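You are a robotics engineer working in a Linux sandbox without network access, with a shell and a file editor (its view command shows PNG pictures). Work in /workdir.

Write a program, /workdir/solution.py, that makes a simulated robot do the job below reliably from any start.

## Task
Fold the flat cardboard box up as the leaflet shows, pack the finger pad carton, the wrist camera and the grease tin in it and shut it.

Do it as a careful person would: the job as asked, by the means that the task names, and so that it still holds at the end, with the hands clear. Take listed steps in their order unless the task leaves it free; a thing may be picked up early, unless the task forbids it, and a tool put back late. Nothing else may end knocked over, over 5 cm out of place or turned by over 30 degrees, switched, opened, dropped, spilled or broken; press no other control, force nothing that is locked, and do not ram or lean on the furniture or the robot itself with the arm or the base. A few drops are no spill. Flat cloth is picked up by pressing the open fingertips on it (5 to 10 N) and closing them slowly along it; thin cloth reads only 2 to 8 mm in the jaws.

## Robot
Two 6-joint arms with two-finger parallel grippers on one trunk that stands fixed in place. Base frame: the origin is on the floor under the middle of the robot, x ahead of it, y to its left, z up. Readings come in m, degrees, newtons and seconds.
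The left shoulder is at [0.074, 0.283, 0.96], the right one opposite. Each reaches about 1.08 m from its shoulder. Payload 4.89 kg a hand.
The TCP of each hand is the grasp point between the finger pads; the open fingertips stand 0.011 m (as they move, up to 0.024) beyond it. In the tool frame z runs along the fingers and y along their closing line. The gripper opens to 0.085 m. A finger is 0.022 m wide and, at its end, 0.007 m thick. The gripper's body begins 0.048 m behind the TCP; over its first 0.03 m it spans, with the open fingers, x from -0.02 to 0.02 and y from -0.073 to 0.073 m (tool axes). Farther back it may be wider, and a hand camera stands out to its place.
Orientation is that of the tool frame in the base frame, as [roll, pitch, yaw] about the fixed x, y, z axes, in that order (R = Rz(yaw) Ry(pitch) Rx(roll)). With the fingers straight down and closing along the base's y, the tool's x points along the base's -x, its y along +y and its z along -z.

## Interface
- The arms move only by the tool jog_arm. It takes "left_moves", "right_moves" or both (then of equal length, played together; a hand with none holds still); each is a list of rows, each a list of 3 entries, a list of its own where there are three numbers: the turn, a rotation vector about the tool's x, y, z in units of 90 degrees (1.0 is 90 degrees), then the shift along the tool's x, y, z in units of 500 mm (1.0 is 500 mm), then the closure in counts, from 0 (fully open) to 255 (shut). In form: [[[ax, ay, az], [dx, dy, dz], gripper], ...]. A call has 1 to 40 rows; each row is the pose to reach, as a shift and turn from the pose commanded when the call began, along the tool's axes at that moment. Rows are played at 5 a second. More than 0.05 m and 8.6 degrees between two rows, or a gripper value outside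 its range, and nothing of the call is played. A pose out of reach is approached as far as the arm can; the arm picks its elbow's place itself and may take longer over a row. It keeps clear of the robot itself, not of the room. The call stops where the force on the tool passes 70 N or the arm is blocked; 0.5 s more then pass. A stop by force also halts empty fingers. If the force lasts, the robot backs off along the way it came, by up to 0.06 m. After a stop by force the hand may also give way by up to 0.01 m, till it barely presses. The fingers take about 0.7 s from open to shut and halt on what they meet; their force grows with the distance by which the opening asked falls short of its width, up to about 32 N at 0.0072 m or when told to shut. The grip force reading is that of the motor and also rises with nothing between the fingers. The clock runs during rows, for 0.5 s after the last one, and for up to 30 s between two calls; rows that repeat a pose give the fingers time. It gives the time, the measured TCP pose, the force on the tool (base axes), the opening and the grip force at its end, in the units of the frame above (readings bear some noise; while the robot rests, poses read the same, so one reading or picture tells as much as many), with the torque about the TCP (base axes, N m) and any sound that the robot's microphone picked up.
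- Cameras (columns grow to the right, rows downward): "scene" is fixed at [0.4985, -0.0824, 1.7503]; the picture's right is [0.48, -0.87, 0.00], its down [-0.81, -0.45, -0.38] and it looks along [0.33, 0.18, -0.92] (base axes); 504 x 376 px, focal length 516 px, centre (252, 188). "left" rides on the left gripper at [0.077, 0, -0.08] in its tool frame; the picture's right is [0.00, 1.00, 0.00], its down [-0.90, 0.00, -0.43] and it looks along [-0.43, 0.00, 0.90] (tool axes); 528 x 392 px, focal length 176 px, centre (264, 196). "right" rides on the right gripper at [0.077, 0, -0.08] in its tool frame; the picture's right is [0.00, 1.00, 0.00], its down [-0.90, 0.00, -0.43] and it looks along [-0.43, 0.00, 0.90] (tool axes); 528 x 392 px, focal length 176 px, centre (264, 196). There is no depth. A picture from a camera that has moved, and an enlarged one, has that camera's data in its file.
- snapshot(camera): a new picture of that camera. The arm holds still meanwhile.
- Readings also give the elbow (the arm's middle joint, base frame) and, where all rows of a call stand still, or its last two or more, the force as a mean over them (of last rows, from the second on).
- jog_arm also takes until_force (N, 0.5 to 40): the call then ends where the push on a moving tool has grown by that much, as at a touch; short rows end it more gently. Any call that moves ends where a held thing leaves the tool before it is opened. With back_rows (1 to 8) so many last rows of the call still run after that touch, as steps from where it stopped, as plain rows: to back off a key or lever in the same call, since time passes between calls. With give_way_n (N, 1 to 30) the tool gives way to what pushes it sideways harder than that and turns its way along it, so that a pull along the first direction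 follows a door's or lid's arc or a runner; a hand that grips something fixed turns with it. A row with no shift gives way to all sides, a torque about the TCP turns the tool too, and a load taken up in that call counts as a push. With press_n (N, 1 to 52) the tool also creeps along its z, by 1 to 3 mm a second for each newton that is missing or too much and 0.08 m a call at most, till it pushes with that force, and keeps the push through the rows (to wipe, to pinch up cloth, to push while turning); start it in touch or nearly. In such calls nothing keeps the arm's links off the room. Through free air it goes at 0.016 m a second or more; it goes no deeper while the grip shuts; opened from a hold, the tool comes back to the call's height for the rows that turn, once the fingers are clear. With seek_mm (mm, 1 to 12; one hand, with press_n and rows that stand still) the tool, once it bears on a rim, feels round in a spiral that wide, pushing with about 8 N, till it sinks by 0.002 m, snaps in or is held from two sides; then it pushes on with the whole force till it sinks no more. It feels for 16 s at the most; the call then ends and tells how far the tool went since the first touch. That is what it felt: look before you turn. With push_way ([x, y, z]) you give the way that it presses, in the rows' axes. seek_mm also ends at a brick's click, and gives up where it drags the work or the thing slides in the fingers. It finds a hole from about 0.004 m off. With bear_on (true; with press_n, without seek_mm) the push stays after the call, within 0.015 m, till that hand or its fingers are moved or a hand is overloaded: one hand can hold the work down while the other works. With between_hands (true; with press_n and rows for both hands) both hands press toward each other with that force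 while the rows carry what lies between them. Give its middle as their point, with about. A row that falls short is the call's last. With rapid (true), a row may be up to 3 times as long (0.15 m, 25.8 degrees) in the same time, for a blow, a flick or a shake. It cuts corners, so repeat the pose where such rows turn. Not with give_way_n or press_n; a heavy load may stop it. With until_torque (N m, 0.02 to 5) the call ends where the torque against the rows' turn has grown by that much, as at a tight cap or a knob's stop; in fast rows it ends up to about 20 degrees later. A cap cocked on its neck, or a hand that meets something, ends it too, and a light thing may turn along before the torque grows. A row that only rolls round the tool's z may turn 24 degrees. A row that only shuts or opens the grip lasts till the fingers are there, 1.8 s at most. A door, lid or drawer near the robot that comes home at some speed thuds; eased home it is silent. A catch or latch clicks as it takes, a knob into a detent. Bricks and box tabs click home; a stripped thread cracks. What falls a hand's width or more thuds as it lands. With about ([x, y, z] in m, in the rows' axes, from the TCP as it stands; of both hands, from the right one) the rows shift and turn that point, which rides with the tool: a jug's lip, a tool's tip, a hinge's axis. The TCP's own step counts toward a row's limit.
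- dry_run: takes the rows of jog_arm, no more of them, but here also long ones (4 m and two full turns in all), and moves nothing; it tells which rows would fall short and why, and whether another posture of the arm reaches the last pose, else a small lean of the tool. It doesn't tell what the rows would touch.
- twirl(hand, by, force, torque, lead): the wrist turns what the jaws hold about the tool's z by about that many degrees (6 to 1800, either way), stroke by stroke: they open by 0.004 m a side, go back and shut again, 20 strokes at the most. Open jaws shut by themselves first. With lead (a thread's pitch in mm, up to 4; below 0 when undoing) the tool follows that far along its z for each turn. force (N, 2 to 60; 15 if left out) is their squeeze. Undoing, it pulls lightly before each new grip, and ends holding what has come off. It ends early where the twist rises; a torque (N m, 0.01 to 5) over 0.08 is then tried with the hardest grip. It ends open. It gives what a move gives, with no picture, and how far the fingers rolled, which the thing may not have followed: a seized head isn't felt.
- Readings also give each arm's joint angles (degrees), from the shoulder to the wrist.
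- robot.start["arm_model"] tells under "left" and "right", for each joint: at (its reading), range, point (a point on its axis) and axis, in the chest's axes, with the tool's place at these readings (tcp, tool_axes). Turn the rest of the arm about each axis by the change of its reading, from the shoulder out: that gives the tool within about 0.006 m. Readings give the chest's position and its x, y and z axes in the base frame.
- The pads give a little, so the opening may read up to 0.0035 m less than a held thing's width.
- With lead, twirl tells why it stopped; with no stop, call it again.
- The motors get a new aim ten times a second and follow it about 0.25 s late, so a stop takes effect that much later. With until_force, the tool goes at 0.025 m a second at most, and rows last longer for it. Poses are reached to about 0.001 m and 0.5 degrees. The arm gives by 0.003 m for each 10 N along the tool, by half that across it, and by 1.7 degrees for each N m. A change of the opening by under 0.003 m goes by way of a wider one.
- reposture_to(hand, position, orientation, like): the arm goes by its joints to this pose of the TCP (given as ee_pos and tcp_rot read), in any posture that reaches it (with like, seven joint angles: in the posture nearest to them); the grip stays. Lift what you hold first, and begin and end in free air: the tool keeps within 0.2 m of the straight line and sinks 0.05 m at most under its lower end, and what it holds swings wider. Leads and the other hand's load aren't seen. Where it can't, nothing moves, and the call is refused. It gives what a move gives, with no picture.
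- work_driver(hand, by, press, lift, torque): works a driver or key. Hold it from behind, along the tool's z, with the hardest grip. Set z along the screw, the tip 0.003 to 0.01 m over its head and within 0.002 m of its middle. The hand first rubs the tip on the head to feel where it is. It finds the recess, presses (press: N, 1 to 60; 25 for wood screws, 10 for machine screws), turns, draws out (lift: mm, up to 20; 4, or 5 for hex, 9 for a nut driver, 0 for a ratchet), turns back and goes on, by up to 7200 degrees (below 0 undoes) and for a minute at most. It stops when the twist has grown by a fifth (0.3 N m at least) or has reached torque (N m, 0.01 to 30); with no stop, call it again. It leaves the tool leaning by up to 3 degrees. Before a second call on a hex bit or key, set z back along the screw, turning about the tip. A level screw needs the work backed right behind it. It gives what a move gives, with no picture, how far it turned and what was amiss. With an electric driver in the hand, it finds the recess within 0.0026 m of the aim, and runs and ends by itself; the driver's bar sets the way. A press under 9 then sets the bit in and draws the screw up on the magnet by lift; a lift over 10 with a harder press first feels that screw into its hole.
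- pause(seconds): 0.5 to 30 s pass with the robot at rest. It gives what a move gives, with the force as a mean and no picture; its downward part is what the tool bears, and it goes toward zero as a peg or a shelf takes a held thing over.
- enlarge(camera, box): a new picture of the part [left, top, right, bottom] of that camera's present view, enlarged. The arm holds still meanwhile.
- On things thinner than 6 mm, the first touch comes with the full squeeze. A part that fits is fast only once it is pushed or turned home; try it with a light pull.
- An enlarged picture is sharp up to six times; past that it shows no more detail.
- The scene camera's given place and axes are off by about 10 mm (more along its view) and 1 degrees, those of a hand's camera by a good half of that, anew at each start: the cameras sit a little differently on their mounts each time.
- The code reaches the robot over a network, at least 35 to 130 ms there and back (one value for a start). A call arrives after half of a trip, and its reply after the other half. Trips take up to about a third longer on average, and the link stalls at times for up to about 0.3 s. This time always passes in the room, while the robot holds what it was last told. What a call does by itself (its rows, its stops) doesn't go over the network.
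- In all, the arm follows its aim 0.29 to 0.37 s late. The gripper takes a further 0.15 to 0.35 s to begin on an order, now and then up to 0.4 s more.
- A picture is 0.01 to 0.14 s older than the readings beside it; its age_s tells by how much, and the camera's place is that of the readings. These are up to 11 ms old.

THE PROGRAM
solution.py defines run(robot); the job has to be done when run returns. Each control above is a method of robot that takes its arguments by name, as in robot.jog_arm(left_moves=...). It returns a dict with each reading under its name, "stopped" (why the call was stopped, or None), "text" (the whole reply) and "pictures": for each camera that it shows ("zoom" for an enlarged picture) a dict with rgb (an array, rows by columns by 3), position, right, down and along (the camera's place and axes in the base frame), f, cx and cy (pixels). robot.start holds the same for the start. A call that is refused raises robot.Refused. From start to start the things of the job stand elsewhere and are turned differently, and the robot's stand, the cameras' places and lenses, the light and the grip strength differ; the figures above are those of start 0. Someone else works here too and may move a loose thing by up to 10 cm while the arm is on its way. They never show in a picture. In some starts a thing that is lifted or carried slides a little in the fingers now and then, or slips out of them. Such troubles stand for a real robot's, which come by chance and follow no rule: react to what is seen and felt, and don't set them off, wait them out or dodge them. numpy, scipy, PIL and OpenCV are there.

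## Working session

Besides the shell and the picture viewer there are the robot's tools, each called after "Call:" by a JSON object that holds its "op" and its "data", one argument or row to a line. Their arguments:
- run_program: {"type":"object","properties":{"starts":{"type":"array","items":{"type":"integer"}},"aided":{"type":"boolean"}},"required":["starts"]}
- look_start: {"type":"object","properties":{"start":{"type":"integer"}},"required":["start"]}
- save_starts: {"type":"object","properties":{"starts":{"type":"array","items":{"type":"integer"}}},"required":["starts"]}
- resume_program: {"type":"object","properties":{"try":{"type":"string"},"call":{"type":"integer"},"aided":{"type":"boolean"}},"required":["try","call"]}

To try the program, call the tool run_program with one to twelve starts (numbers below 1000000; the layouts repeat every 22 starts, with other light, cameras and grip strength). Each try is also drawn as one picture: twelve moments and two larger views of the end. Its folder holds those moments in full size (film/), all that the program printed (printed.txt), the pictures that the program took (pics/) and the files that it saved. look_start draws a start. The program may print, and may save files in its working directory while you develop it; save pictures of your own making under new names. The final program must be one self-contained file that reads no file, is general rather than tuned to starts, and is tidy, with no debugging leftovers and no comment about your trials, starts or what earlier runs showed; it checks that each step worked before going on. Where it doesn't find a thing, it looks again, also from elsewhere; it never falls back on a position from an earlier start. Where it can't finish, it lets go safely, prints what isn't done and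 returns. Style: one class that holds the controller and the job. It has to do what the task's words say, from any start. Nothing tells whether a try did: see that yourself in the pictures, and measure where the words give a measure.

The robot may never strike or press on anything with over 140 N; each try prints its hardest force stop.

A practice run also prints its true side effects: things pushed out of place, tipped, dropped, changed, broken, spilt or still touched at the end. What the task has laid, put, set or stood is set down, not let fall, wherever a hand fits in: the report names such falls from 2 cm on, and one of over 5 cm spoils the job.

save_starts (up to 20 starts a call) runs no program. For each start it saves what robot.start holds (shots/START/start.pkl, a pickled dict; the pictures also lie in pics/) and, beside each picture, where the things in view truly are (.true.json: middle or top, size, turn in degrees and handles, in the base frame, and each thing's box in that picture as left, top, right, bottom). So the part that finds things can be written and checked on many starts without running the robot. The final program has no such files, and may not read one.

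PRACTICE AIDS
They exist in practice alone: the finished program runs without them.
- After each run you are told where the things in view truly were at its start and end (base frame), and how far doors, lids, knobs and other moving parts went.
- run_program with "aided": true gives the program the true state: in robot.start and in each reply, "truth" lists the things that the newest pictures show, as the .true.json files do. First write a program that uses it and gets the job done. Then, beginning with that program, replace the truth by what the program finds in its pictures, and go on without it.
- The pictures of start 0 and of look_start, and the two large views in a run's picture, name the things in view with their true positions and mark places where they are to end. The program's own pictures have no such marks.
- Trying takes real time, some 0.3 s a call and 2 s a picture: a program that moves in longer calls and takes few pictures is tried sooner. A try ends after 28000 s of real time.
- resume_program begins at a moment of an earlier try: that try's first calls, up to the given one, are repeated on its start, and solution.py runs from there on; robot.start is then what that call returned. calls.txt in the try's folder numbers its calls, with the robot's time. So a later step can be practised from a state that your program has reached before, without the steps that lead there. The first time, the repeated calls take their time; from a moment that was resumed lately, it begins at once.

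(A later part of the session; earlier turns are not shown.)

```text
truly, at the start (base frame, m): flat cardboard box middle [0.64, 0.196, 0.741], turned 45.0 degrees; finger pad carton middle [0.67, -0.059, 0.75], turned 89.0 degrees; flat cardboard box inside top [0.639, 0.197, 0.743], turned 45.0 degrees; wrist camera middle [0.835, 0.008, 0.749], turned 64.0 degrees; grease tin middle [0.903, -0.037, 0.749], turned 178.0 degrees; flat cardboard box right back ear middle [0.644, 0.359, 0.741], turned to 0.0 degrees (shut 90.0, open 0.0); flat cardboard box right lid wing middle [0.558, 0.431, 0.741], turned to 0.0 degrees (shut 90.0, open 0.0); tennis ball middle [0.842, -0.14, 0.777], turned -75.0 degrees; flat cardboard box right side middle [0.724, 0.279, 0.741], turned to 0.0 degrees (shut 90.0, open 0.0); odds dish middle [0.842, -0.14, 0.753], turned -75.0 degrees; flat cardboard box back wall middle [0.56, 0.277, 0.741], turned to -0.0 degrees (shut 90.0, open 0.0); flat cardboard box lid middle [0.484, 0.353, 0.741], turned to 0.0 degrees (shut 90.0, open 0.0); box leaflet middle [0.943, 0.34, 0.873], turned -56.0 degrees; flat cardboard box lid flap middle [0.411, 0.427, 0.741], turned to 0.0 degrees (shut 90.0, open 0.0); housing ring middle [0.951, -0.286, 0.755], turned -45.0 degrees; flat cardboard box right front ear middle [0.803, 0.199, 0.741], turned to -0.0 degrees (shut 90.0, open 0.0)
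truly, at the end (base frame, m): flat cardboard box wall top middle [0.648, 0.124, 0.795], turned to 87.8 degrees (shut 90.0, open 0.0); flat cardboard box left lid wing middle [0.526, 0.143, 0.773], turned to 88.6 degrees (shut 90.0, open 0.0); flat cardboard box lid flap middle [0.644, 0.13, 0.772], turned to 87.0 degrees (shut 90.0, open 0.0); flat cardboard box left side middle [0.525, 0.138, 0.768], turned to 89.3 degrees (shut 90.0, open 0.0); flat cardboard box front wall middle [0.65, 0.121, 0.768], turned to 89.5 degrees (shut 90.0, open 0.0); flat cardboard box inner wall middle [0.646, 0.127, 0.769], turned to 91.4 degrees (shut 90.0, open 0.0); flat cardboard box lid middle [0.595, 0.197, 0.794], turned to 92.7 degrees (shut 90.0, open 0.0); flat cardboard box back wall middle [0.548, 0.262, 0.768], turned to 87.6 degrees (shut 90.0, open 0.0); flat cardboard box right side middle [0.674, 0.245, 0.768], turned to 89.3 degrees (shut 90.0, open 0.0); light switch rocker middle [0.767, 0.767, 1.123], turned to 7.0 degrees (shut -7.0, open 7.0); tennis ball middle [0.842, -0.14, 0.777], turned -75.0 degrees
truly, parts that move: flat cardboard box right back ear turns from 90 (shut) to 0 (open) degrees: 0 at the start, -47.1 to 130.8 on the way, 89.5 at the end; flat cardboard box right lid wing turns from 90 (shut) to 0 (open) degrees: 0 at the start, 0 to 171.5 on the way, 89.3 at the end; flat cardboard box right side turns from 90 (shut) to 0 (open) degrees: 0 at the start, 0 to 153 on the way, 89.3 at the end; flat cardboard box back wall turns from 90 (shut) to 0 (open) degrees: -0 at the start, -1.8 to 90.5 on the way, 87.6 at the end; flat cardboard box lid turns from 90 (shut) to 0 (open) degrees: 0 at the start, -0.7 to 92.7 on the way, 92.7 at the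 end; flat cardboard box lid flap turns from 90 (shut) to 0 (open) degrees: 0 at the start, 0 to 108.7 on the way, 87 at the end; flat cardboard box right front ear turns from 90 (shut) to 0 (open) degrees: -0 at the start, -47.1 to 132.7 on the way, 89.6 at the end; flat cardboard box left front ear turns from 90 (shut) to 0 (open) degrees: -0 at the start, -54.5 to 133.6 on the way, 89.6 at the end
The box is folded, packed and shut.

start 336: the program ran to its end; ended at 1203 s after 522 calls; force stops 0; side effects: none; picture: runs/046_start336/film.png
truly, at the start (base frame, m): flat cardboard box middle [0.706, -0.008, 0.741], turned 39.0 degrees; finger pad carton middle [0.818, -0.251, 0.75], turned 175.0 degrees; flat cardboard box inside top [0.705, -0.006, 0.743], turned 39.0 degrees; wrist camera middle [0.867, -0.35, 0.749], turned 162.0 degrees; grease tin middle [0.933, -0.217, 0.749], turned 158.0 degrees; flat cardboard box lid middle [0.567, 0.165, 0.741], turned to 0.0 degrees (shut 90.0, open 0.0); flat cardboard box left lid wing middle [0.481, 0.1, 0.741], turned to 0.0 degrees (shut 90.0, open 0.0); flat cardboard box back wall middle [0.635, 0.081, 0.741], turned to -0.0 degrees (shut 90.0, open 0.0); flat cardboard box left back ear middle [0.543, 0.006, 0.741], turned to 0.0 degrees (shut 90.0, open 0.0); flat cardboard box lid flap middle [0.502, 0.245, 0.741], turned to 0.0 degrees (shut 90.0, open 0.0); flat cardboard box right lid wing middle [0.649, 0.235, 0.741], turned to 0.0 degrees (shut 90.0, open 0.0); flat cardboard box right back ear middle [0.727, 0.154, 0.741], turned to 0.0 degrees (shut 90.0, open 0.0); flat cardboard box left side middle [0.614, -0.082, 0.741], turned to 0.0 degrees (shut 90.0, open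 0.0); flat cardboard box left front ear middle [0.684, -0.169, 0.741], turned to -0.0 degrees (shut 90.0, open 0.0); flat cardboard box right side middle [0.798, 0.066, 0.741], turned to 0.0 degrees (shut 90.0, open 0.0); flat cardboard box front wall middle [0.777, -0.096, 0.741], turned to -0.0 degrees (shut 90.0, open 0.0)
truly, at the end (base frame, m): flat cardboard box left lid wing middle [0.571, -0.084, 0.773], turned to 88.9 degrees (shut 90.0, open 0.0); flat cardboard box left side middle [0.572, -0.09, 0.768], turned to 89.4 degrees (shut 90.0, open 0.0); flat cardboard box back wall middle [0.554, 0.036, 0.768], turned to 87.7 degrees (shut 90.0, open 0.0); flat cardboard box lid middle [0.62, -0.011, 0.793], turned to 93.2 degrees (shut 90.0, open 0.0); flat cardboard box wall top middle [0.693, -0.063, 0.795], turned to 85.9 degrees (shut 90.0, open 0.0); flat cardboard box right lid wing middle [0.673, 0.059, 0.773], turned to 88.8 degrees (shut 90.0, open 0.0); flat cardboard box inner wall middle [0.69, -0.061, 0.769], turned to 93.3 degrees (shut 90.0, open 0.0); flat cardboard box right side middle [0.679, 0.06, 0.768], turned to 89.4 degrees (shut 90.0, open 0.0); flat cardboard box front wall middle [0.696, -0.065, 0.768], turned to 89.5 degrees (shut 90.0, open 0.0)
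truly, parts that move: flat cardboard box lid turns from 90 (shut) to 0 (open) degrees: 0 at the start, -0.7 to 93.2 on the way, 93.2 at the end; flat cardboard box left lid wing turns from 90 (shut) to 0 (open) degrees: 0 at the start, -0.8 to 169.4 on the way, 88.9 at the end; flat cardboard box back wall turns from 90 (shut) to 0 (open) degrees: -0 at the start, -2.1 to 90.5 on the way, 87.7 at the end; flat cardboard box left back ear turns from 90 (shut) to 0 (open) degrees: 0 at the start, -52.8 to 132.2 on the way, 89.6 at the end; flat cardboard box lid flap turns from 90 (shut) to 0 (open) degrees: 0 at the start, 0 to 112.2 on the way, 86.5 at the end; flat cardboard box right lid wing turns from 90 (shut) to 0 (open) degrees: 0 at the start, 0 to 168.2 on the way, 88.8 at the end; flat cardboard box right back ear turns from 90 (shut) to 0 (open) degrees: 0 at the start, -39.6 to 132.8 on the way, 89.6 at the end; flat cardboard box left side turns from 90 (shut) to 0 (open) degrees: 0 at the start, 0 to 154.4 on the way, 89.4 at the end
The box is folded, packed and shut.

start 338: the program ran to its end; ended at 1224 s after 552 calls; force stops 0; side effects: none; picture: runs/046_start338/film.png
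truly, at the start (base frame, m): flat cardboard box middle [0.647, 0.024, 0.741], turned 54.0 degrees; finger pad carton middle [0.86, -0.116, 0.75], turned 45.0 degrees; flat cardboard box inside top [0.646, 0.025, 0.743], turned 54.0 degrees; wrist camera middle [0.802, -0.284, 0.749], turned -52.0 degrees; grease tin middle [1.026, -0.143, 0.749], turned 88.0 degrees; flat cardboard box lid middle [0.467, 0.153, 0.741], turned to 0.0 degrees (shut 90.0, open 0.0); flat cardboard box back wall middle [0.555, 0.09, 0.741], turned to -0.0 degrees (shut 90.0, open 0.0); flat cardboard box right lid wing middle [0.527, 0.243, 0.741], turned to 0.0 degrees (shut 90.0, open 0.0); flat cardboard box right back ear middle [0.624, 0.186, 0.741], turned to 0.0 degrees (shut 90.0, open 0.0); flat cardboard box left front ear middle [0.67, -0.137, 0.741], turned to -0.0 degrees (shut 90.0, open 0.0); flat cardboard box lid flap middle [0.383, 0.213, 0.741], turned to 0.0 degrees (shut 90.0, open 0.0); flat cardboard box left lid wing middle [0.402, 0.067, 0.741], turned to 0.0 degrees (shut 90.0, open 0.0); flat cardboard box left back ear middle [0.487, -0.006, 0.741], turned to 0.0 degrees (shut 90.0, open 0.0); flat cardboard box left side middle [0.578, -0.072, 0.741], turned to 0.0 degrees (shut 90.0, open 0.0); flat cardboard box right side middle [0.716, 0.12, 0.741], turned to 0.0 degrees (shut 90.0, open 0.0); box leaflet middle [0.808, 0.311, 0.873], turned -36.0 degrees
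truly, at the end (base frame, m): flat cardboard box left lid wing middle [0.538, -0.09, 0.773], turned to 89.1 degrees (shut 90.0, open 0.0); flat cardboard box left side middle [0.539, -0.095, 0.768], turned to 89.3 degrees (shut 90.0, open 0.0); flat cardboard box back wall middle [0.52, 0.03, 0.768], turned to 87.6 degrees (shut 90.0, open 0.0); flat cardboard box lid middle [0.586, -0.016, 0.794], turned to 92.6 degrees (shut 90.0, open 0.0); flat cardboard box wall top middle [0.66, -0.068, 0.795], turned to 88.3 degrees (shut 90.0, open 0.0); flat cardboard box right lid wing middle [0.638, 0.053, 0.773], turned to 89.1 degrees (shut 90.0, open 0.0); flat cardboard box lid flap middle [0.653, -0.063, 0.772], turned to 87.1 degrees (shut 90.0, open 0.0); flat cardboard box right side middle [0.644, 0.055, 0.768], turned to 89.3 degrees (shut 90.0, open 0.0); flat cardboard box inner wall middle [0.657, -0.066, 0.769], turned to 91.0 degrees (shut 90.0, open 0.0); flat cardboard box front wall middle [0.663, -0.07, 0.768], turned to 89.5 degrees (shut 90.0, open 0.0)
truly, parts that move: flat cardboard box lid turns from 90 (shut) to 0 (open) degrees: 0 at the start, -1 to 92.6 on the way, 92.6 at the end; flat cardboard box back wall turns from 90 (shut) to 0 (open) degrees: -0 at the start, -2.1 to 90.5 on the way, 87.6 at the end; flat cardboard box right lid wing turns from 90 (shut) to 0 (open) degrees: 0 at the start, 0 to 172 on the way, 89.1 at the end; flat cardboard box right back ear turns from 90 (shut) to 0 (open) degrees: 0 at the start, -43.6 to 133.4 on the way, 89.5 at the end; flat cardboard box left front ear turns from 90 (shut) to 0 (open) degrees: -0 at the start, -58.6 to 133.5 on the way, 89.6 at the end; flat cardboard box lid flap turns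 from 90 (shut) to 0 (open) degrees: 0 at the start, 0 to 110.6 on the way, 87.1 at the end; flat cardboard box left lid wing turns from 90 (shut) to 0 (open) degrees: 0 at the start, -1.6 to 170.2 on the way, 89.1 at the end; flat cardboard box left back ear turns from 90 (shut) to 0 (open) degrees: 0 at the start, -58.6 to 131.6 on the way, 89.5 at the end
The box is folded, packed and shut.

start 339: the program ran to its end; ended at 1163 s after 524 calls; force stops 0; side effects: none; picture: runs/046_start339/film.png
truly, at the start (base frame, m): flat cardboard box middle [0.7, 0.063, 0.741], turned 39.0 degrees; finger pad carton middle [0.887, -0.147, 0.75], turned 82.0 degrees; flat cardboard box inside top [0.699, 0.064, 0.743], turned 39.0 degrees; wrist camera middle [0.827, -0.286, 0.749], turned -62.0 degrees; grease tin middle [0.739, -0.181, 0.749], turned -148.0 degrees; flat cardboard box back wall middle [0.629, 0.151, 0.741], turned to -0.0 degrees (shut 90.0, open 0.0); flat cardboard box right back ear middle [0.72, 0.225, 0.741], turned to 0.0 degrees (shut 90.0, open 0.0); flat cardboard box lid middle [0.56, 0.234, 0.741], turned to 0.0 degrees (shut 90.0, open 0.0); flat cardboard box right lid wing middle [0.641, 0.305, 0.741], turned to 0.0 degrees (shut 90.0, open 0.0); flat cardboard box left back ear middle [0.538, 0.075, 0.741], turned to 0.0 degrees (shut 90.0, open 0.0); flat cardboard box right side middle [0.792, 0.138, 0.741], turned to 0.0 degrees (shut 90.0, open 0.0); flat cardboard box left lid wing middle [0.475, 0.169, 0.741], turned to 0.0 degrees (shut 90.0, open 0.0); flat cardboard box left side middle [0.609, -0.012, 0.741], turned to 0.0 degrees (shut 90.0, open 0.0); flat cardboard box lid flap middle [0.495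, 0.314, 0.741], turned to 0.0 degrees (shut 90.0, open 0.0); flat cardboard box front wall middle [0.772, -0.025, 0.741], turned to -0.0 degrees (shut 90.0, open 0.0); flat cardboard box left front ear middle [0.68, -0.099, 0.741], turned to -0.0 degrees (shut 90.0, open 0.0)
truly, at the end (base frame, m): flat cardboard box left lid wing middle [0.508, 0.021, 0.774], turned to 88.0 degrees (shut 90.0, open 0.0); flat cardboard box left side middle [0.507, 0.016, 0.768], turned to 89.3 degrees (shut 90.0, open 0.0); flat cardboard box wall top middle [0.628, -0.011, 0.795], turned to 83.8 degrees (shut 90.0, open 0.0); flat cardboard box back wall middle [0.543, 0.138, 0.768], turned to 87.6 degrees (shut 90.0, open 0.0); flat cardboard box lid middle [0.583, 0.068, 0.794], turned to 92.4 degrees (shut 90.0, open 0.0); flat cardboard box lid flap middle [0.624, -0.003, 0.772], turned to 87.3 degrees (shut 90.0, open 0.0); flat cardboard box inner wall middle [0.626, -0.007, 0.769], turned to 95.4 degrees (shut 90.0, open 0.0); flat cardboard box front wall middle [0.63, -0.013, 0.768], turned to 89.5 degrees (shut 90.0, open 0.0); flat cardboard box right side middle [0.666, 0.108, 0.768], turned to 89.3 degrees (shut 90.0, open 0.0)
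truly, parts that move: flat cardboard box back wall turns from 90 (shut) to 0 (open) degrees: -0 at the start, -1.7 to 90.5 on the way, 87.6 at the end; flat cardboard box right back ear turns from 90 (shut) to 0 (open) degrees: 0 at the start, -40.3 to 133.4 on the way, 89.6 at the end; flat cardboard box lid turns from 90 (shut) to 0 (open) degrees: 0 at the start, -0.6 to 92.4 on the way, 92.4 at the end; flat cardboard box right lid wing turns from 90 (shut) to 0 (open) degrees: 0 at the start, 0 to 170.5 on the way, 89.3 at the end; flat cardboard box left back ear turns from 90 (shut) to 0 (open) degrees: 0 at the start, -43.8 to 131.7 on the way, 89.6 at the end; flat cardboard box right side turns from 90 (shut) to 0 (open) degrees: 0 at the start, 0 to 151.1 on the way, 89.3 at the end; flat cardboard box left lid wing turns from 90 (shut) to 0 (open) degrees: 0 at the start, 0 to 167.2 on the way, 88 at the end; flat cardboard box left side turns from 90 (shut) to 0 (open) degrees: 0 at the start, 0 to 152 on the way, 89.3 at the end
The box is folded, packed and shut.

start 340: the program ran to its end; ended at 1178 s after 524 calls; force stops 0; side effects: none; picture: runs/046_start340/film.png
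truly, at the start (base frame, m): flat cardboard box middle [0.609, 0.025, 0.741], turned 28.0 degrees; finger pad carton middle [0.864, -0.046, 0.75], turned 57.0 degrees; flat cardboard box inside top [0.608, 0.027, 0.743], turned 28.0 degrees; wrist camera middle [0.811, -0.28, 0.749], turned -41.0 degrees; grease tin middle [0.99, -0.061, 0.749], turned -11.0 degrees; flat cardboard box right lid wing middle [0.598, 0.274, 0.741], turned to 0.0 degrees (shut 90.0, open 0.0); flat cardboard box right back ear middle [0.66, 0.18, 0.741], turned to 0.0 degrees (shut 90.0, open 0.0); flat cardboard box lid middle [0.504, 0.22, 0.741], turned to 0.0 degrees (shut 90.0, open 0.0); flat cardboard box back wall middle [0.556, 0.125, 0.741], turned to -0.0 degrees (shut 90.0, open 0.0); flat cardboard box lid flap middle [0.456, 0.311, 0.741], turned to 0.0 degrees (shut 90.0, open 0.0); flat cardboard box right side middle [0.713, 0.081, 0.741], turned to 0.0 degrees (shut 90.0, open 0.0); flat cardboard box left lid wing middle [0.408, 0.172, 0.741], turned to 0.0 degrees (shut 90.0, open 0.0); flat cardboard box left back ear middle [0.452, 0.069, 0.741], turned to 0.0 degrees (shut 90.0, open 0.0); box leaflet middle [0.934, 0.244, 0.873], turned -49.0 degrees; flat cardboard box left side middle [0.505, -0.03, 0.741], turned to -0.0 degrees (shut 90.0, open 0.0); flat cardboard box inner wall middle [0.691, -0.127, 0.741], turned to 0.0 degrees (shut 90.0, open 0.0)
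truly, at the end (base frame, m): flat cardboard box left lid wing middle [0.511, -0.014, 0.773], turned to 88.4 degrees (shut 90.0, open 0.0); flat cardboard box left side middle [0.509, -0.019, 0.768], turned to 89.4 degrees (shut 90.0, open 0.0); flat cardboard box wall top middle [0.628, -0.052, 0.795], turned to 87.6 degrees (shut 90.0, open 0.0); flat cardboard box lid middle [0.587, 0.029, 0.794], turned to 92.9 degrees (shut 90.0, open 0.0); flat cardboard box back wall middle [0.551, 0.1, 0.768], turned to 87.6 degrees (shut 90.0, open 0.0); flat cardboard box lid flap middle [0.624, -0.045, 0.771], turned to 86.8 degrees (shut 90.0, open 0.0); flat cardboard box inner wall middle [0.626, -0.049, 0.769], turned to 91.6 degrees (shut 90.0, open 0.0); flat cardboard box front wall middle [0.63, -0.055, 0.768], turned to 89.5 degrees (shut 90.0, open 0.0); flat cardboard box right side middle [0.672, 0.064, 0.768], turned to 89.4 degrees (shut 90.0, open 0.0)
truly, parts that move: flat cardboard box right lid wing turns from 90 (shut) to 0 (open) degrees: 0 at the start, 0 to 170.9 on the way, 88.5 at the end; flat cardboard box right back ear turns from 90 (shut) to 0 (open) degrees: 0 at the start, -37.8 to 134.4 on the way, 89.5 at the end; flat cardboard box lid turns from 90 (shut) to 0 (open) degrees: 0 at the start, -0.6 to 92.9 on the way, 92.9 at the end; flat cardboard box back wall turns from 90 (shut) to 0 (open) degrees: -0 at the start, -1.7 to 90.5 on the way, 87.6 at the end; flat cardboard box lid flap turns from 90 (shut) to 0 (open) degrees: 0 at the start, 0 to 109.9 on the way, 86.8 at the end; flat cardboard box right side turns from 90 (shut) to 0 (open) degrees: 0 at the start, 0 to 150.4 on the way, 89.4 at the end; flat cardboard box left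 lid wing turns from 90 (shut) to 0 (open) degrees: 0 at the start, 0 to 170.5 on the way, 88.4 at the end; flat cardboard box left back ear turns from 90 (shut) to 0 (open) degrees: 0 at the start, -57.4 to 133.1 on the way, 89.5 at the end
The box is folded, packed and shut.

start 341: the program ran to its end; ended at 1184 s after 536 calls; force stops 0; side effects: none; picture: runs/046_start341/film.png
truly, at the start (base frame, m): flat cardboard box middle [0.599, 0.151, 0.741], turned 50.0 degrees; finger pad carton middle [0.925, 0.008, 0.75], turned -16.0 degrees; flat cardboard box inside top [0.597, 0.152, 0.743], turned 50.0 degrees; wrist camera middle [0.745, -0.077, 0.749], turned 124.0 degrees; grease tin middle [0.799, -0.003, 0.749], turned -22.0 degrees; flat cardboard box back wall middle [0.511, 0.224, 0.741], turned to -0.0 degrees (shut 90.0, open 0.0); flat cardboard box right back ear middle [0.587, 0.314, 0.741], turned to 0.0 degrees (shut 90.0, open 0.0); flat cardboard box lid middle [0.428, 0.293, 0.741], turned to 0.0 degrees (shut 90.0, open 0.0); flat cardboard box right lid wing middle [0.494, 0.378, 0.741], turned to 0.0 degrees (shut 90.0, open 0.0); flat cardboard box right side middle [0.674, 0.242, 0.741], turned to 0.0 degrees (shut 90.0, open 0.0); flat cardboard box left back ear middle [0.437, 0.132, 0.741], turned to 0.0 degrees (shut 90.0, open 0.0); flat cardboard box left lid wing middle [0.357, 0.212, 0.741], turned to 0.0 degrees (shut 90.0, open 0.0); flat cardboard box left front ear middle [0.61, -0.011, 0.741], turned to -0.0 degrees (shut 90.0, open 0.0); flat cardboard box left side middle [0.523, 0.06, 0.741], turned to 0.0 degrees (shut 90.0, open 0.0); flat cardboard box lid flap middle [0.349, 0.359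, 0.741], turned to 0.0 degrees (shut 90.0, open 0.0); flat cardboard box front wall middle [0.686, 0.079, 0.741], turned to -0.0 degrees (shut 90.0, open 0.0)
truly, at the end (base frame, m): flat cardboard box middle [0.56, 0.089, 0.741], turned 27.0 degrees; flat cardboard box left lid wing middle [0.48, 0.053, 0.774], turned to 88.7 degrees (shut 90.0, open 0.0); flat cardboard box left side middle [0.478, 0.048, 0.768], turned to 89.3 degrees (shut 90.0, open 0.0); flat cardboard box wall top middle [0.597, 0.014, 0.795], turned to 86.9 degrees (shut 90.0, open 0.0); flat cardboard box lid middle [0.557, 0.095, 0.794], turned to 92.4 degrees (shut 90.0, open 0.0); flat cardboard box back wall middle [0.521, 0.167, 0.768], turned to 87.6 degrees (shut 90.0, open 0.0); flat cardboard box lid flap middle [0.593, 0.021, 0.772], turned to 87.3 degrees (shut 90.0, open 0.0); flat cardboard box inner wall middle [0.595, 0.017, 0.769], turned to 92.4 degrees (shut 90.0, open 0.0); flat cardboard box front wall middle [0.598, 0.011, 0.768], turned to 89.5 degrees (shut 90.0, open 0.0); flat cardboard box right side middle [0.642, 0.13, 0.768], turned to 89.3 degrees (shut 90.0, open 0.0)
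truly, parts that move: flat cardboard box back wall turns from 90 (shut) to 0 (open) degrees: -0 at the start, -1.8 to 90.5 on the way, 87.6 at the end; flat cardboard box right back ear turns from 90 (shut) to 0 (open) degrees: 0 at the start, -44.8 to 132.5 on the way, 89.6 at the end; flat cardboard box lid turns from 90 (shut) to 0 (open) degrees: 0 at the start, -0.7 to 92.4 on the way, 92.4 at the end; flat cardboard box right lid wing turns from 90 (shut) to 0 (open) degrees: 0 at the start, 0 to 168.6 on the way, 88.8 at the end; flat cardboard box right side turns from 90 (shut) to 0 (open) degrees: 0 at the start, 0 to 152.4 on the way, 89.3 at the end; flat cardboard box left back ear turns from 90 (shut) to 0 (open) degrees: 0 at the start, -65.7 to 133.2 on the way, 89.6 at the end; flat cardboard box left lid wing turns from 90 (shut) to 0 (open) degrees: 0 at the start, 0 to 171.5 on the way, 88.7 at the end; flat cardboard box left front ear turns from 90 (shut) to 0 (open) degrees: -0 at the start, -65.7 to 132.6 on the way, 89.6 at the end
The box is folded, packed and shut.

start 343: the program ran to its end; ended at 228 s after 79 calls; force stops 0; side effects: none; picture: runs/046_start343/film.png
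truly, at the start (base frame, m): flat cardboard box middle [0.503, -0.334, 0.741], turned 12.0 degrees; finger pad carton middle [0.575, -0.713, 0.75], turned -136.0 degrees; flat cardboard box inside top [0.502, -0.333, 0.743], turned 12.0 degrees; wrist camera middle [0.572, -0.586, 0.749], turned 101.0 degrees; grease tin middle [0.449, -0.6, 0.749], turned 10.0 degrees; flat cardboard box left front ear middle [0.412, -0.47, 0.741], turned to -0.0 degrees (shut 90.0, open 0.0); flat cardboard box left side middle [0.387, -0.36, 0.741], turned to 0.0 degrees (shut 90.0, open 0.0); flat cardboard box right lid wing middle [0.559, -0.092, 0.741], turned to 0.0 degrees (shut 90.0, open 0.0); flat cardboard box front wall middle [0.527, -0.445, 0.741], turned to -0.0 degrees (shut 90.0, open 0.0); flat cardboard box wall top middle [0.534, -0.474, 0.741], turned to -0.0 degrees (shut 90.0, open 0.0); flat cardboard box inner wall middle [0.54, -0.503, 0.741], turned to -0.0 degrees (shut 90.0, open 0.0); flat cardboard box lid flap middle [0.433, -0.017, 0.741], turned to 0.0 degrees (shut 90.0, open 0.0); flat cardboard box lid middle [0.455, -0.118, 0.741], turned to 0.0 degrees (shut 90.0, open 0.0); flat cardboard box right back ear middle [0.594, -0.199, 0.741], turned to 0.0 degrees (shut 90.0, open 0.0); flat cardboard box left back ear middle [0.363, -0.25, 0.741], turned to 0.0 degrees (shut 90.0, open 0.0); tennis ball middle [0.459, -0.72, 0.777], turned -83.0 degrees
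truly, at the end (base frame, m): flat cardboard box middle [0.503, -0.334, 0.741], turned 12.0 degrees; finger pad carton middle [0.575, -0.713, 0.75], turned -136.0 degrees; flat cardboard box inside top [0.502, -0.333, 0.743], turned 12.0 degrees; wrist camera middle [0.572, -0.586, 0.749], turned 101.0 degrees; grease tin middle [0.449, -0.6, 0.749], turned 10.0 degrees; flat cardboard box left front ear middle [0.412, -0.47, 0.741], turned to -0.0 degrees (shut 90.0, open 0.0); flat cardboard box lid middle [0.455, -0.118, 0.741], turned to 0.0 degrees (shut 90.0, open 0.0); tennis ball middle [0.459, -0.72, 0.777], turned -83.0 degrees; flat cardboard box lid flap middle [0.433, -0.017, 0.741], turned to 0.0 degrees (shut 90.0, open 0.0); flat cardboard box inner wall middle [0.54, -0.503, 0.741], turned to -0.0 degrees (shut 90.0, open 0.0); flat cardboard box wall top middle [0.534, -0.474, 0.741], turned to -0.0 degrees (shut 90.0, open 0.0); flat cardboard box right lid wing middle [0.559, -0.092, 0.741], turned to 0.0 degrees (shut 90.0, open 0.0); flat cardboard box front wall middle [0.527, -0.445, 0.741], turned to -0.0 degrees (shut 90.0, open 0.0); flat cardboard box left lid wing middle [0.349, -0.138, 0.741], turned to 0.0 degrees (shut 90.0, open 0.0); flat cardboard box back wall middle [0.478, -0.224, 0.741], turned to -0.0 degrees (shut 90.0, open 0.0); odds dish middle [0.459, -0.72, 0.753], turned -83.0 degrees
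truly, parts that move: flat cardboard box left front ear turns from 90 (shut) to 0 (open) degrees: -0 at the start, -0 to -0 on the way, -0 at the end; flat cardboard box left side turns from 90 (shut) to 0 (open) degrees: 0 at the start, 0 to 0 on the way, 0 at the end; flat cardboard box right lid wing turns from 90 (shut) to 0 (open) degrees: 0 at the start, 0 to 0 on the way, 0 at the end; flat cardboard box front wall turns from 90 (shut) to 0 (open) degrees: -0 at the start, -0 to -0 on the way, -0 at the end; flat cardboard box wall top turns from 90 (shut) to 0 (open) degrees: -0 at the start, -0 to -0 on the way, -0 at the end; flat cardboard box inner wall turns from 90 (shut) to 0 (open) degrees: -0 at the start, -0 to -0 on the way, -0 at the end; flat cardboard box lid flap turns from 90 (shut) to 0 (open) degrees: 0 at the start, 0 to 0 on the way, 0 at the end; flat cardboard box lid turns from 90 (shut) to 0 (open) degrees: 0 at the start, 0 to 0 on the way, 0 at the end
Stopped: the cameras do not agree on where the box is. Not done: folding, packing and shutting the box

start 344: the program ran to its end; ended at 1207 s after 523 calls; force stops 0; side effects: none; picture: runs/046_start344/film.png
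truly, at the start (base frame, m): flat cardboard box middle [0.677, 0.239, 0.741], turned 49.0 degrees; finger pad carton middle [0.907, 0.075, 0.75], turned 158.0 degrees; flat cardboard box inside top [0.676, 0.24, 0.743], turned 49.0 degrees; wrist camera middle [1.017, 0.108, 0.749], turned -16.0 degrees; grease tin middle [0.976, 0.211, 0.749], turned -76.0 degrees; flat cardboard box right back ear middle [0.67, 0.402, 0.741], turned to 0.0 degrees (shut 90.0, open 0.0); box leaflet middle [0.866, 0.516, 0.873], turned -55.0 degrees; flat cardboard box right lid wing middle [0.579, 0.468, 0.741], turned to 0.0 degrees (shut 90.0, open 0.0); flat cardboard box right side middle [0.755, 0.327, 0.741], turned to 0.0 degrees (shut 90.0, open 0.0); flat cardboard box back wall middle [0.592, 0.313, 0.741], turned to -0.0 degrees (shut 90.0, open 0.0); flat cardboard box lid middle [0.511, 0.385, 0.741], turned to 0.0 degrees (shut 90.0, open 0.0); flat cardboard box left front ear middle [0.684, 0.076, 0.741], turned to -0.0 degrees (shut 90.0, open 0.0); flat cardboard box right front ear middle [0.839, 0.253, 0.741], turned to -0.0 degrees (shut 90.0, open 0.0); flat cardboard box lid flap middle [0.433, 0.453, 0.741], turned to 0.0 degrees (shut 90.0, open 0.0); flat cardboard box left side middle [0.599, 0.15, 0.741], turned to 0.0 degrees (shut 90.0, open 0.0); flat cardboard box left back ear middle [0.515, 0.224, 0.741], turned to 0.0 degrees (shut 90.0, open 0.0)
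truly, at the end (base frame, m): flat cardboard box left lid wing middle [0.569, 0.102, 0.772], turned to 88.6 degrees (shut 90.0, open 0.0); flat cardboard box left side middle [0.568, 0.096, 0.768], turned to 89.5 degrees (shut 90.0, open 0.0); flat cardboard box wall top middle [0.692, 0.089, 0.795], turned to 85.7 degrees (shut 90.0, open 0.0); flat cardboard box lid middle [0.635, 0.16, 0.793], turned to 93.5 degrees (shut 90.0, open 0.0); flat cardboard box back wall middle [0.584, 0.222, 0.768], turned to 87.7 degrees (shut 90.0, open 0.0); flat cardboard box lid flap middle [0.687, 0.096, 0.769], turned to 86.3 degrees (shut 90.0, open 0.0); flat cardboard box inner wall middle [0.69, 0.092, 0.769], turned to 93.5 degrees (shut 90.0, open 0.0); flat cardboard box front wall middle [0.694, 0.087, 0.768], turned to 89.5 degrees (shut 90.0, open 0.0); flat cardboard box right side middle [0.711, 0.212, 0.768], turned to 89.5 degrees (shut 90.0, open 0.0); box leaflet middle [0.866, 0.516, 0.873], turned -55.0 degrees
truly, parts that move: flat cardboard box right back ear turns from 90 (shut) to 0 (open) degrees: 0 at the start, -40.5 to 133.4 on the way, 89.6 at the end; flat cardboard box right lid wing turns from 90 (shut) to 0 (open) degrees: 0 at the start, 0 to 172 on the way, 89.8 at the end; flat cardboard box right side turns from 90 (shut) to 0 (open) degrees: 0 at the start, 0 to 151 on the way, 89.5 at the end; flat cardboard box back wall turns from 90 (shut) to 0 (open) degrees: -0 at the start, -2.2 to 90.5 on the way, 87.7 at the end; flat cardboard box lid turns from 90 (shut) to 0 (open) degrees: 0 at the start, -1 to 93.5 on the way, 93.5 at the end; flat cardboard box left front ear turns from 90 (shut) to 0 (open) degrees: -0 at the start, -43.8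 to 133.1 on the way, 89.6 at the end; flat cardboard box right front ear turns from 90 (shut) to 0 (open) degrees: -0 at the start, -40.5 to 131.7 on the way, 89.6 at the end; flat cardboard box lid flap turns from 90 (shut) to 0 (open) degrees: 0 at the start, 0 to 109.1 on the way, 86.3 at the end
The box is folded, packed and shut.

start 345: the program ran to its end; ended at 1188 s after 523 calls; force stops 0; side effects: none; picture: runs/046_start345/film.png
truly, at the start (base frame, m): flat cardboard box middle [0.593, 0.117, 0.741], turned 25.0 degrees; finger pad carton middle [0.824, -0.17, 0.75], turned 115.0 degrees; flat cardboard box inside top [0.592, 0.118, 0.743], turned 25.0 degrees; wrist camera middle [0.791, 0.135, 0.749], turned -47.0 degrees; grease tin middle [0.745, -0.201, 0.749], turned 66.0 degrees; flat cardboard box back wall middle [0.546, 0.219, 0.741], turned to -0.0 degrees (shut 90.0, open 0.0); flat cardboard box right back ear middle [0.653, 0.268, 0.741], turned to 0.0 degrees (shut 90.0, open 0.0); flat cardboard box right side middle [0.7, 0.166, 0.741], turned to 0.0 degrees (shut 90.0, open 0.0); flat cardboard box lid middle [0.5, 0.317, 0.741], turned to 0.0 degrees (shut 90.0, open 0.0); flat cardboard box right lid wing middle [0.596, 0.366, 0.741], turned to 0.0 degrees (shut 90.0, open 0.0); flat cardboard box left back ear middle [0.439, 0.169, 0.741], turned to 0.0 degrees (shut 90.0, open 0.0); flat cardboard box left side middle [0.486, 0.067, 0.741], turned to 0.0 degrees (shut 90.0, open 0.0); flat cardboard box left lid wing middle [0.401, 0.275, 0.741], turned to 0.0 degrees (shut 90.0, open 0.0); flat cardboard box front wall middle [0.641, 0.014, 0.741], turned to -0.0 degrees (shut 90.0, open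 0.0); flat cardboard box right front ear middle [0.747, 0.064, 0.741], turned to -0.0 degrees (shut 90.0, open 0.0); flat cardboard box lid flap middle [0.457, 0.411, 0.741], turned to 0.0 degrees (shut 90.0, open 0.0)
truly, at the end (base frame, m): flat cardboard box left lid wing middle [0.494, 0.038, 0.773], turned to 88.0 degrees (shut 90.0, open 0.0); flat cardboard box wall top middle [0.61, -0.005, 0.795], turned to 87.3 degrees (shut 90.0, open 0.0); flat cardboard box left side middle [0.492, 0.033, 0.768], turned to 89.4 degrees (shut 90.0, open 0.0); flat cardboard box lid middle [0.572, 0.077, 0.794], turned to 92.9 degrees (shut 90.0, open 0.0); flat cardboard box back wall middle [0.539, 0.151, 0.768], turned to 87.6 degrees (shut 90.0, open 0.0); flat cardboard box lid flap middle [0.606, 0.002, 0.771], turned to 86.9 degrees (shut 90.0, open 0.0); flat cardboard box inner wall middle [0.608, -0.002, 0.769], turned to 91.9 degrees (shut 90.0, open 0.0); flat cardboard box front wall middle [0.611, -0.008, 0.768], turned to 89.5 degrees (shut 90.0, open 0.0); flat cardboard box right side middle [0.659, 0.109, 0.768], turned to 89.4 degrees (shut 90.0, open 0.0)
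truly, parts that move: flat cardboard box back wall turns from 90 (shut) to 0 (open) degrees: -0 at the start, -1.8 to 90.5 on the way, 87.6 at the end; flat cardboard box right back ear turns from 90 (shut) to 0 (open) degrees: 0 at the start, -39.3 to 132.6 on the way, 89.5 at the end; flat cardboard box right side turns from 90 (shut) to 0 (open) degrees: 0 at the start, 0 to 150.7 on the way, 89.4 at the end; flat cardboard box lid turns from 90 (shut) to 0 (open) degrees: 0 at the start, -0.6 to 92.9 on the way, 92.9 at the end; flat cardboard box right lid wing turns from 90 (shut) to 0 (open) degrees: 0 at the start, 0 to 168.8 on the way, 88.7 at the end; flat cardboard box left back ear turns from 90 (shut) to 0 (open) degrees: 0 at the start, -55.1 to 133 on the way, 89.5 at the end; flat cardboard box left side turns from 90 (shut) to 0 (open) degrees: 0 at the start, 0 to 155.2 on the way, 89.4 at the end; flat cardboard box left lid wing turns from 90 (shut) to 0 (open) degrees: 0 at the start, 0 to 165.8 on the way, 88 at the end
The box is folded, packed and shut.
```

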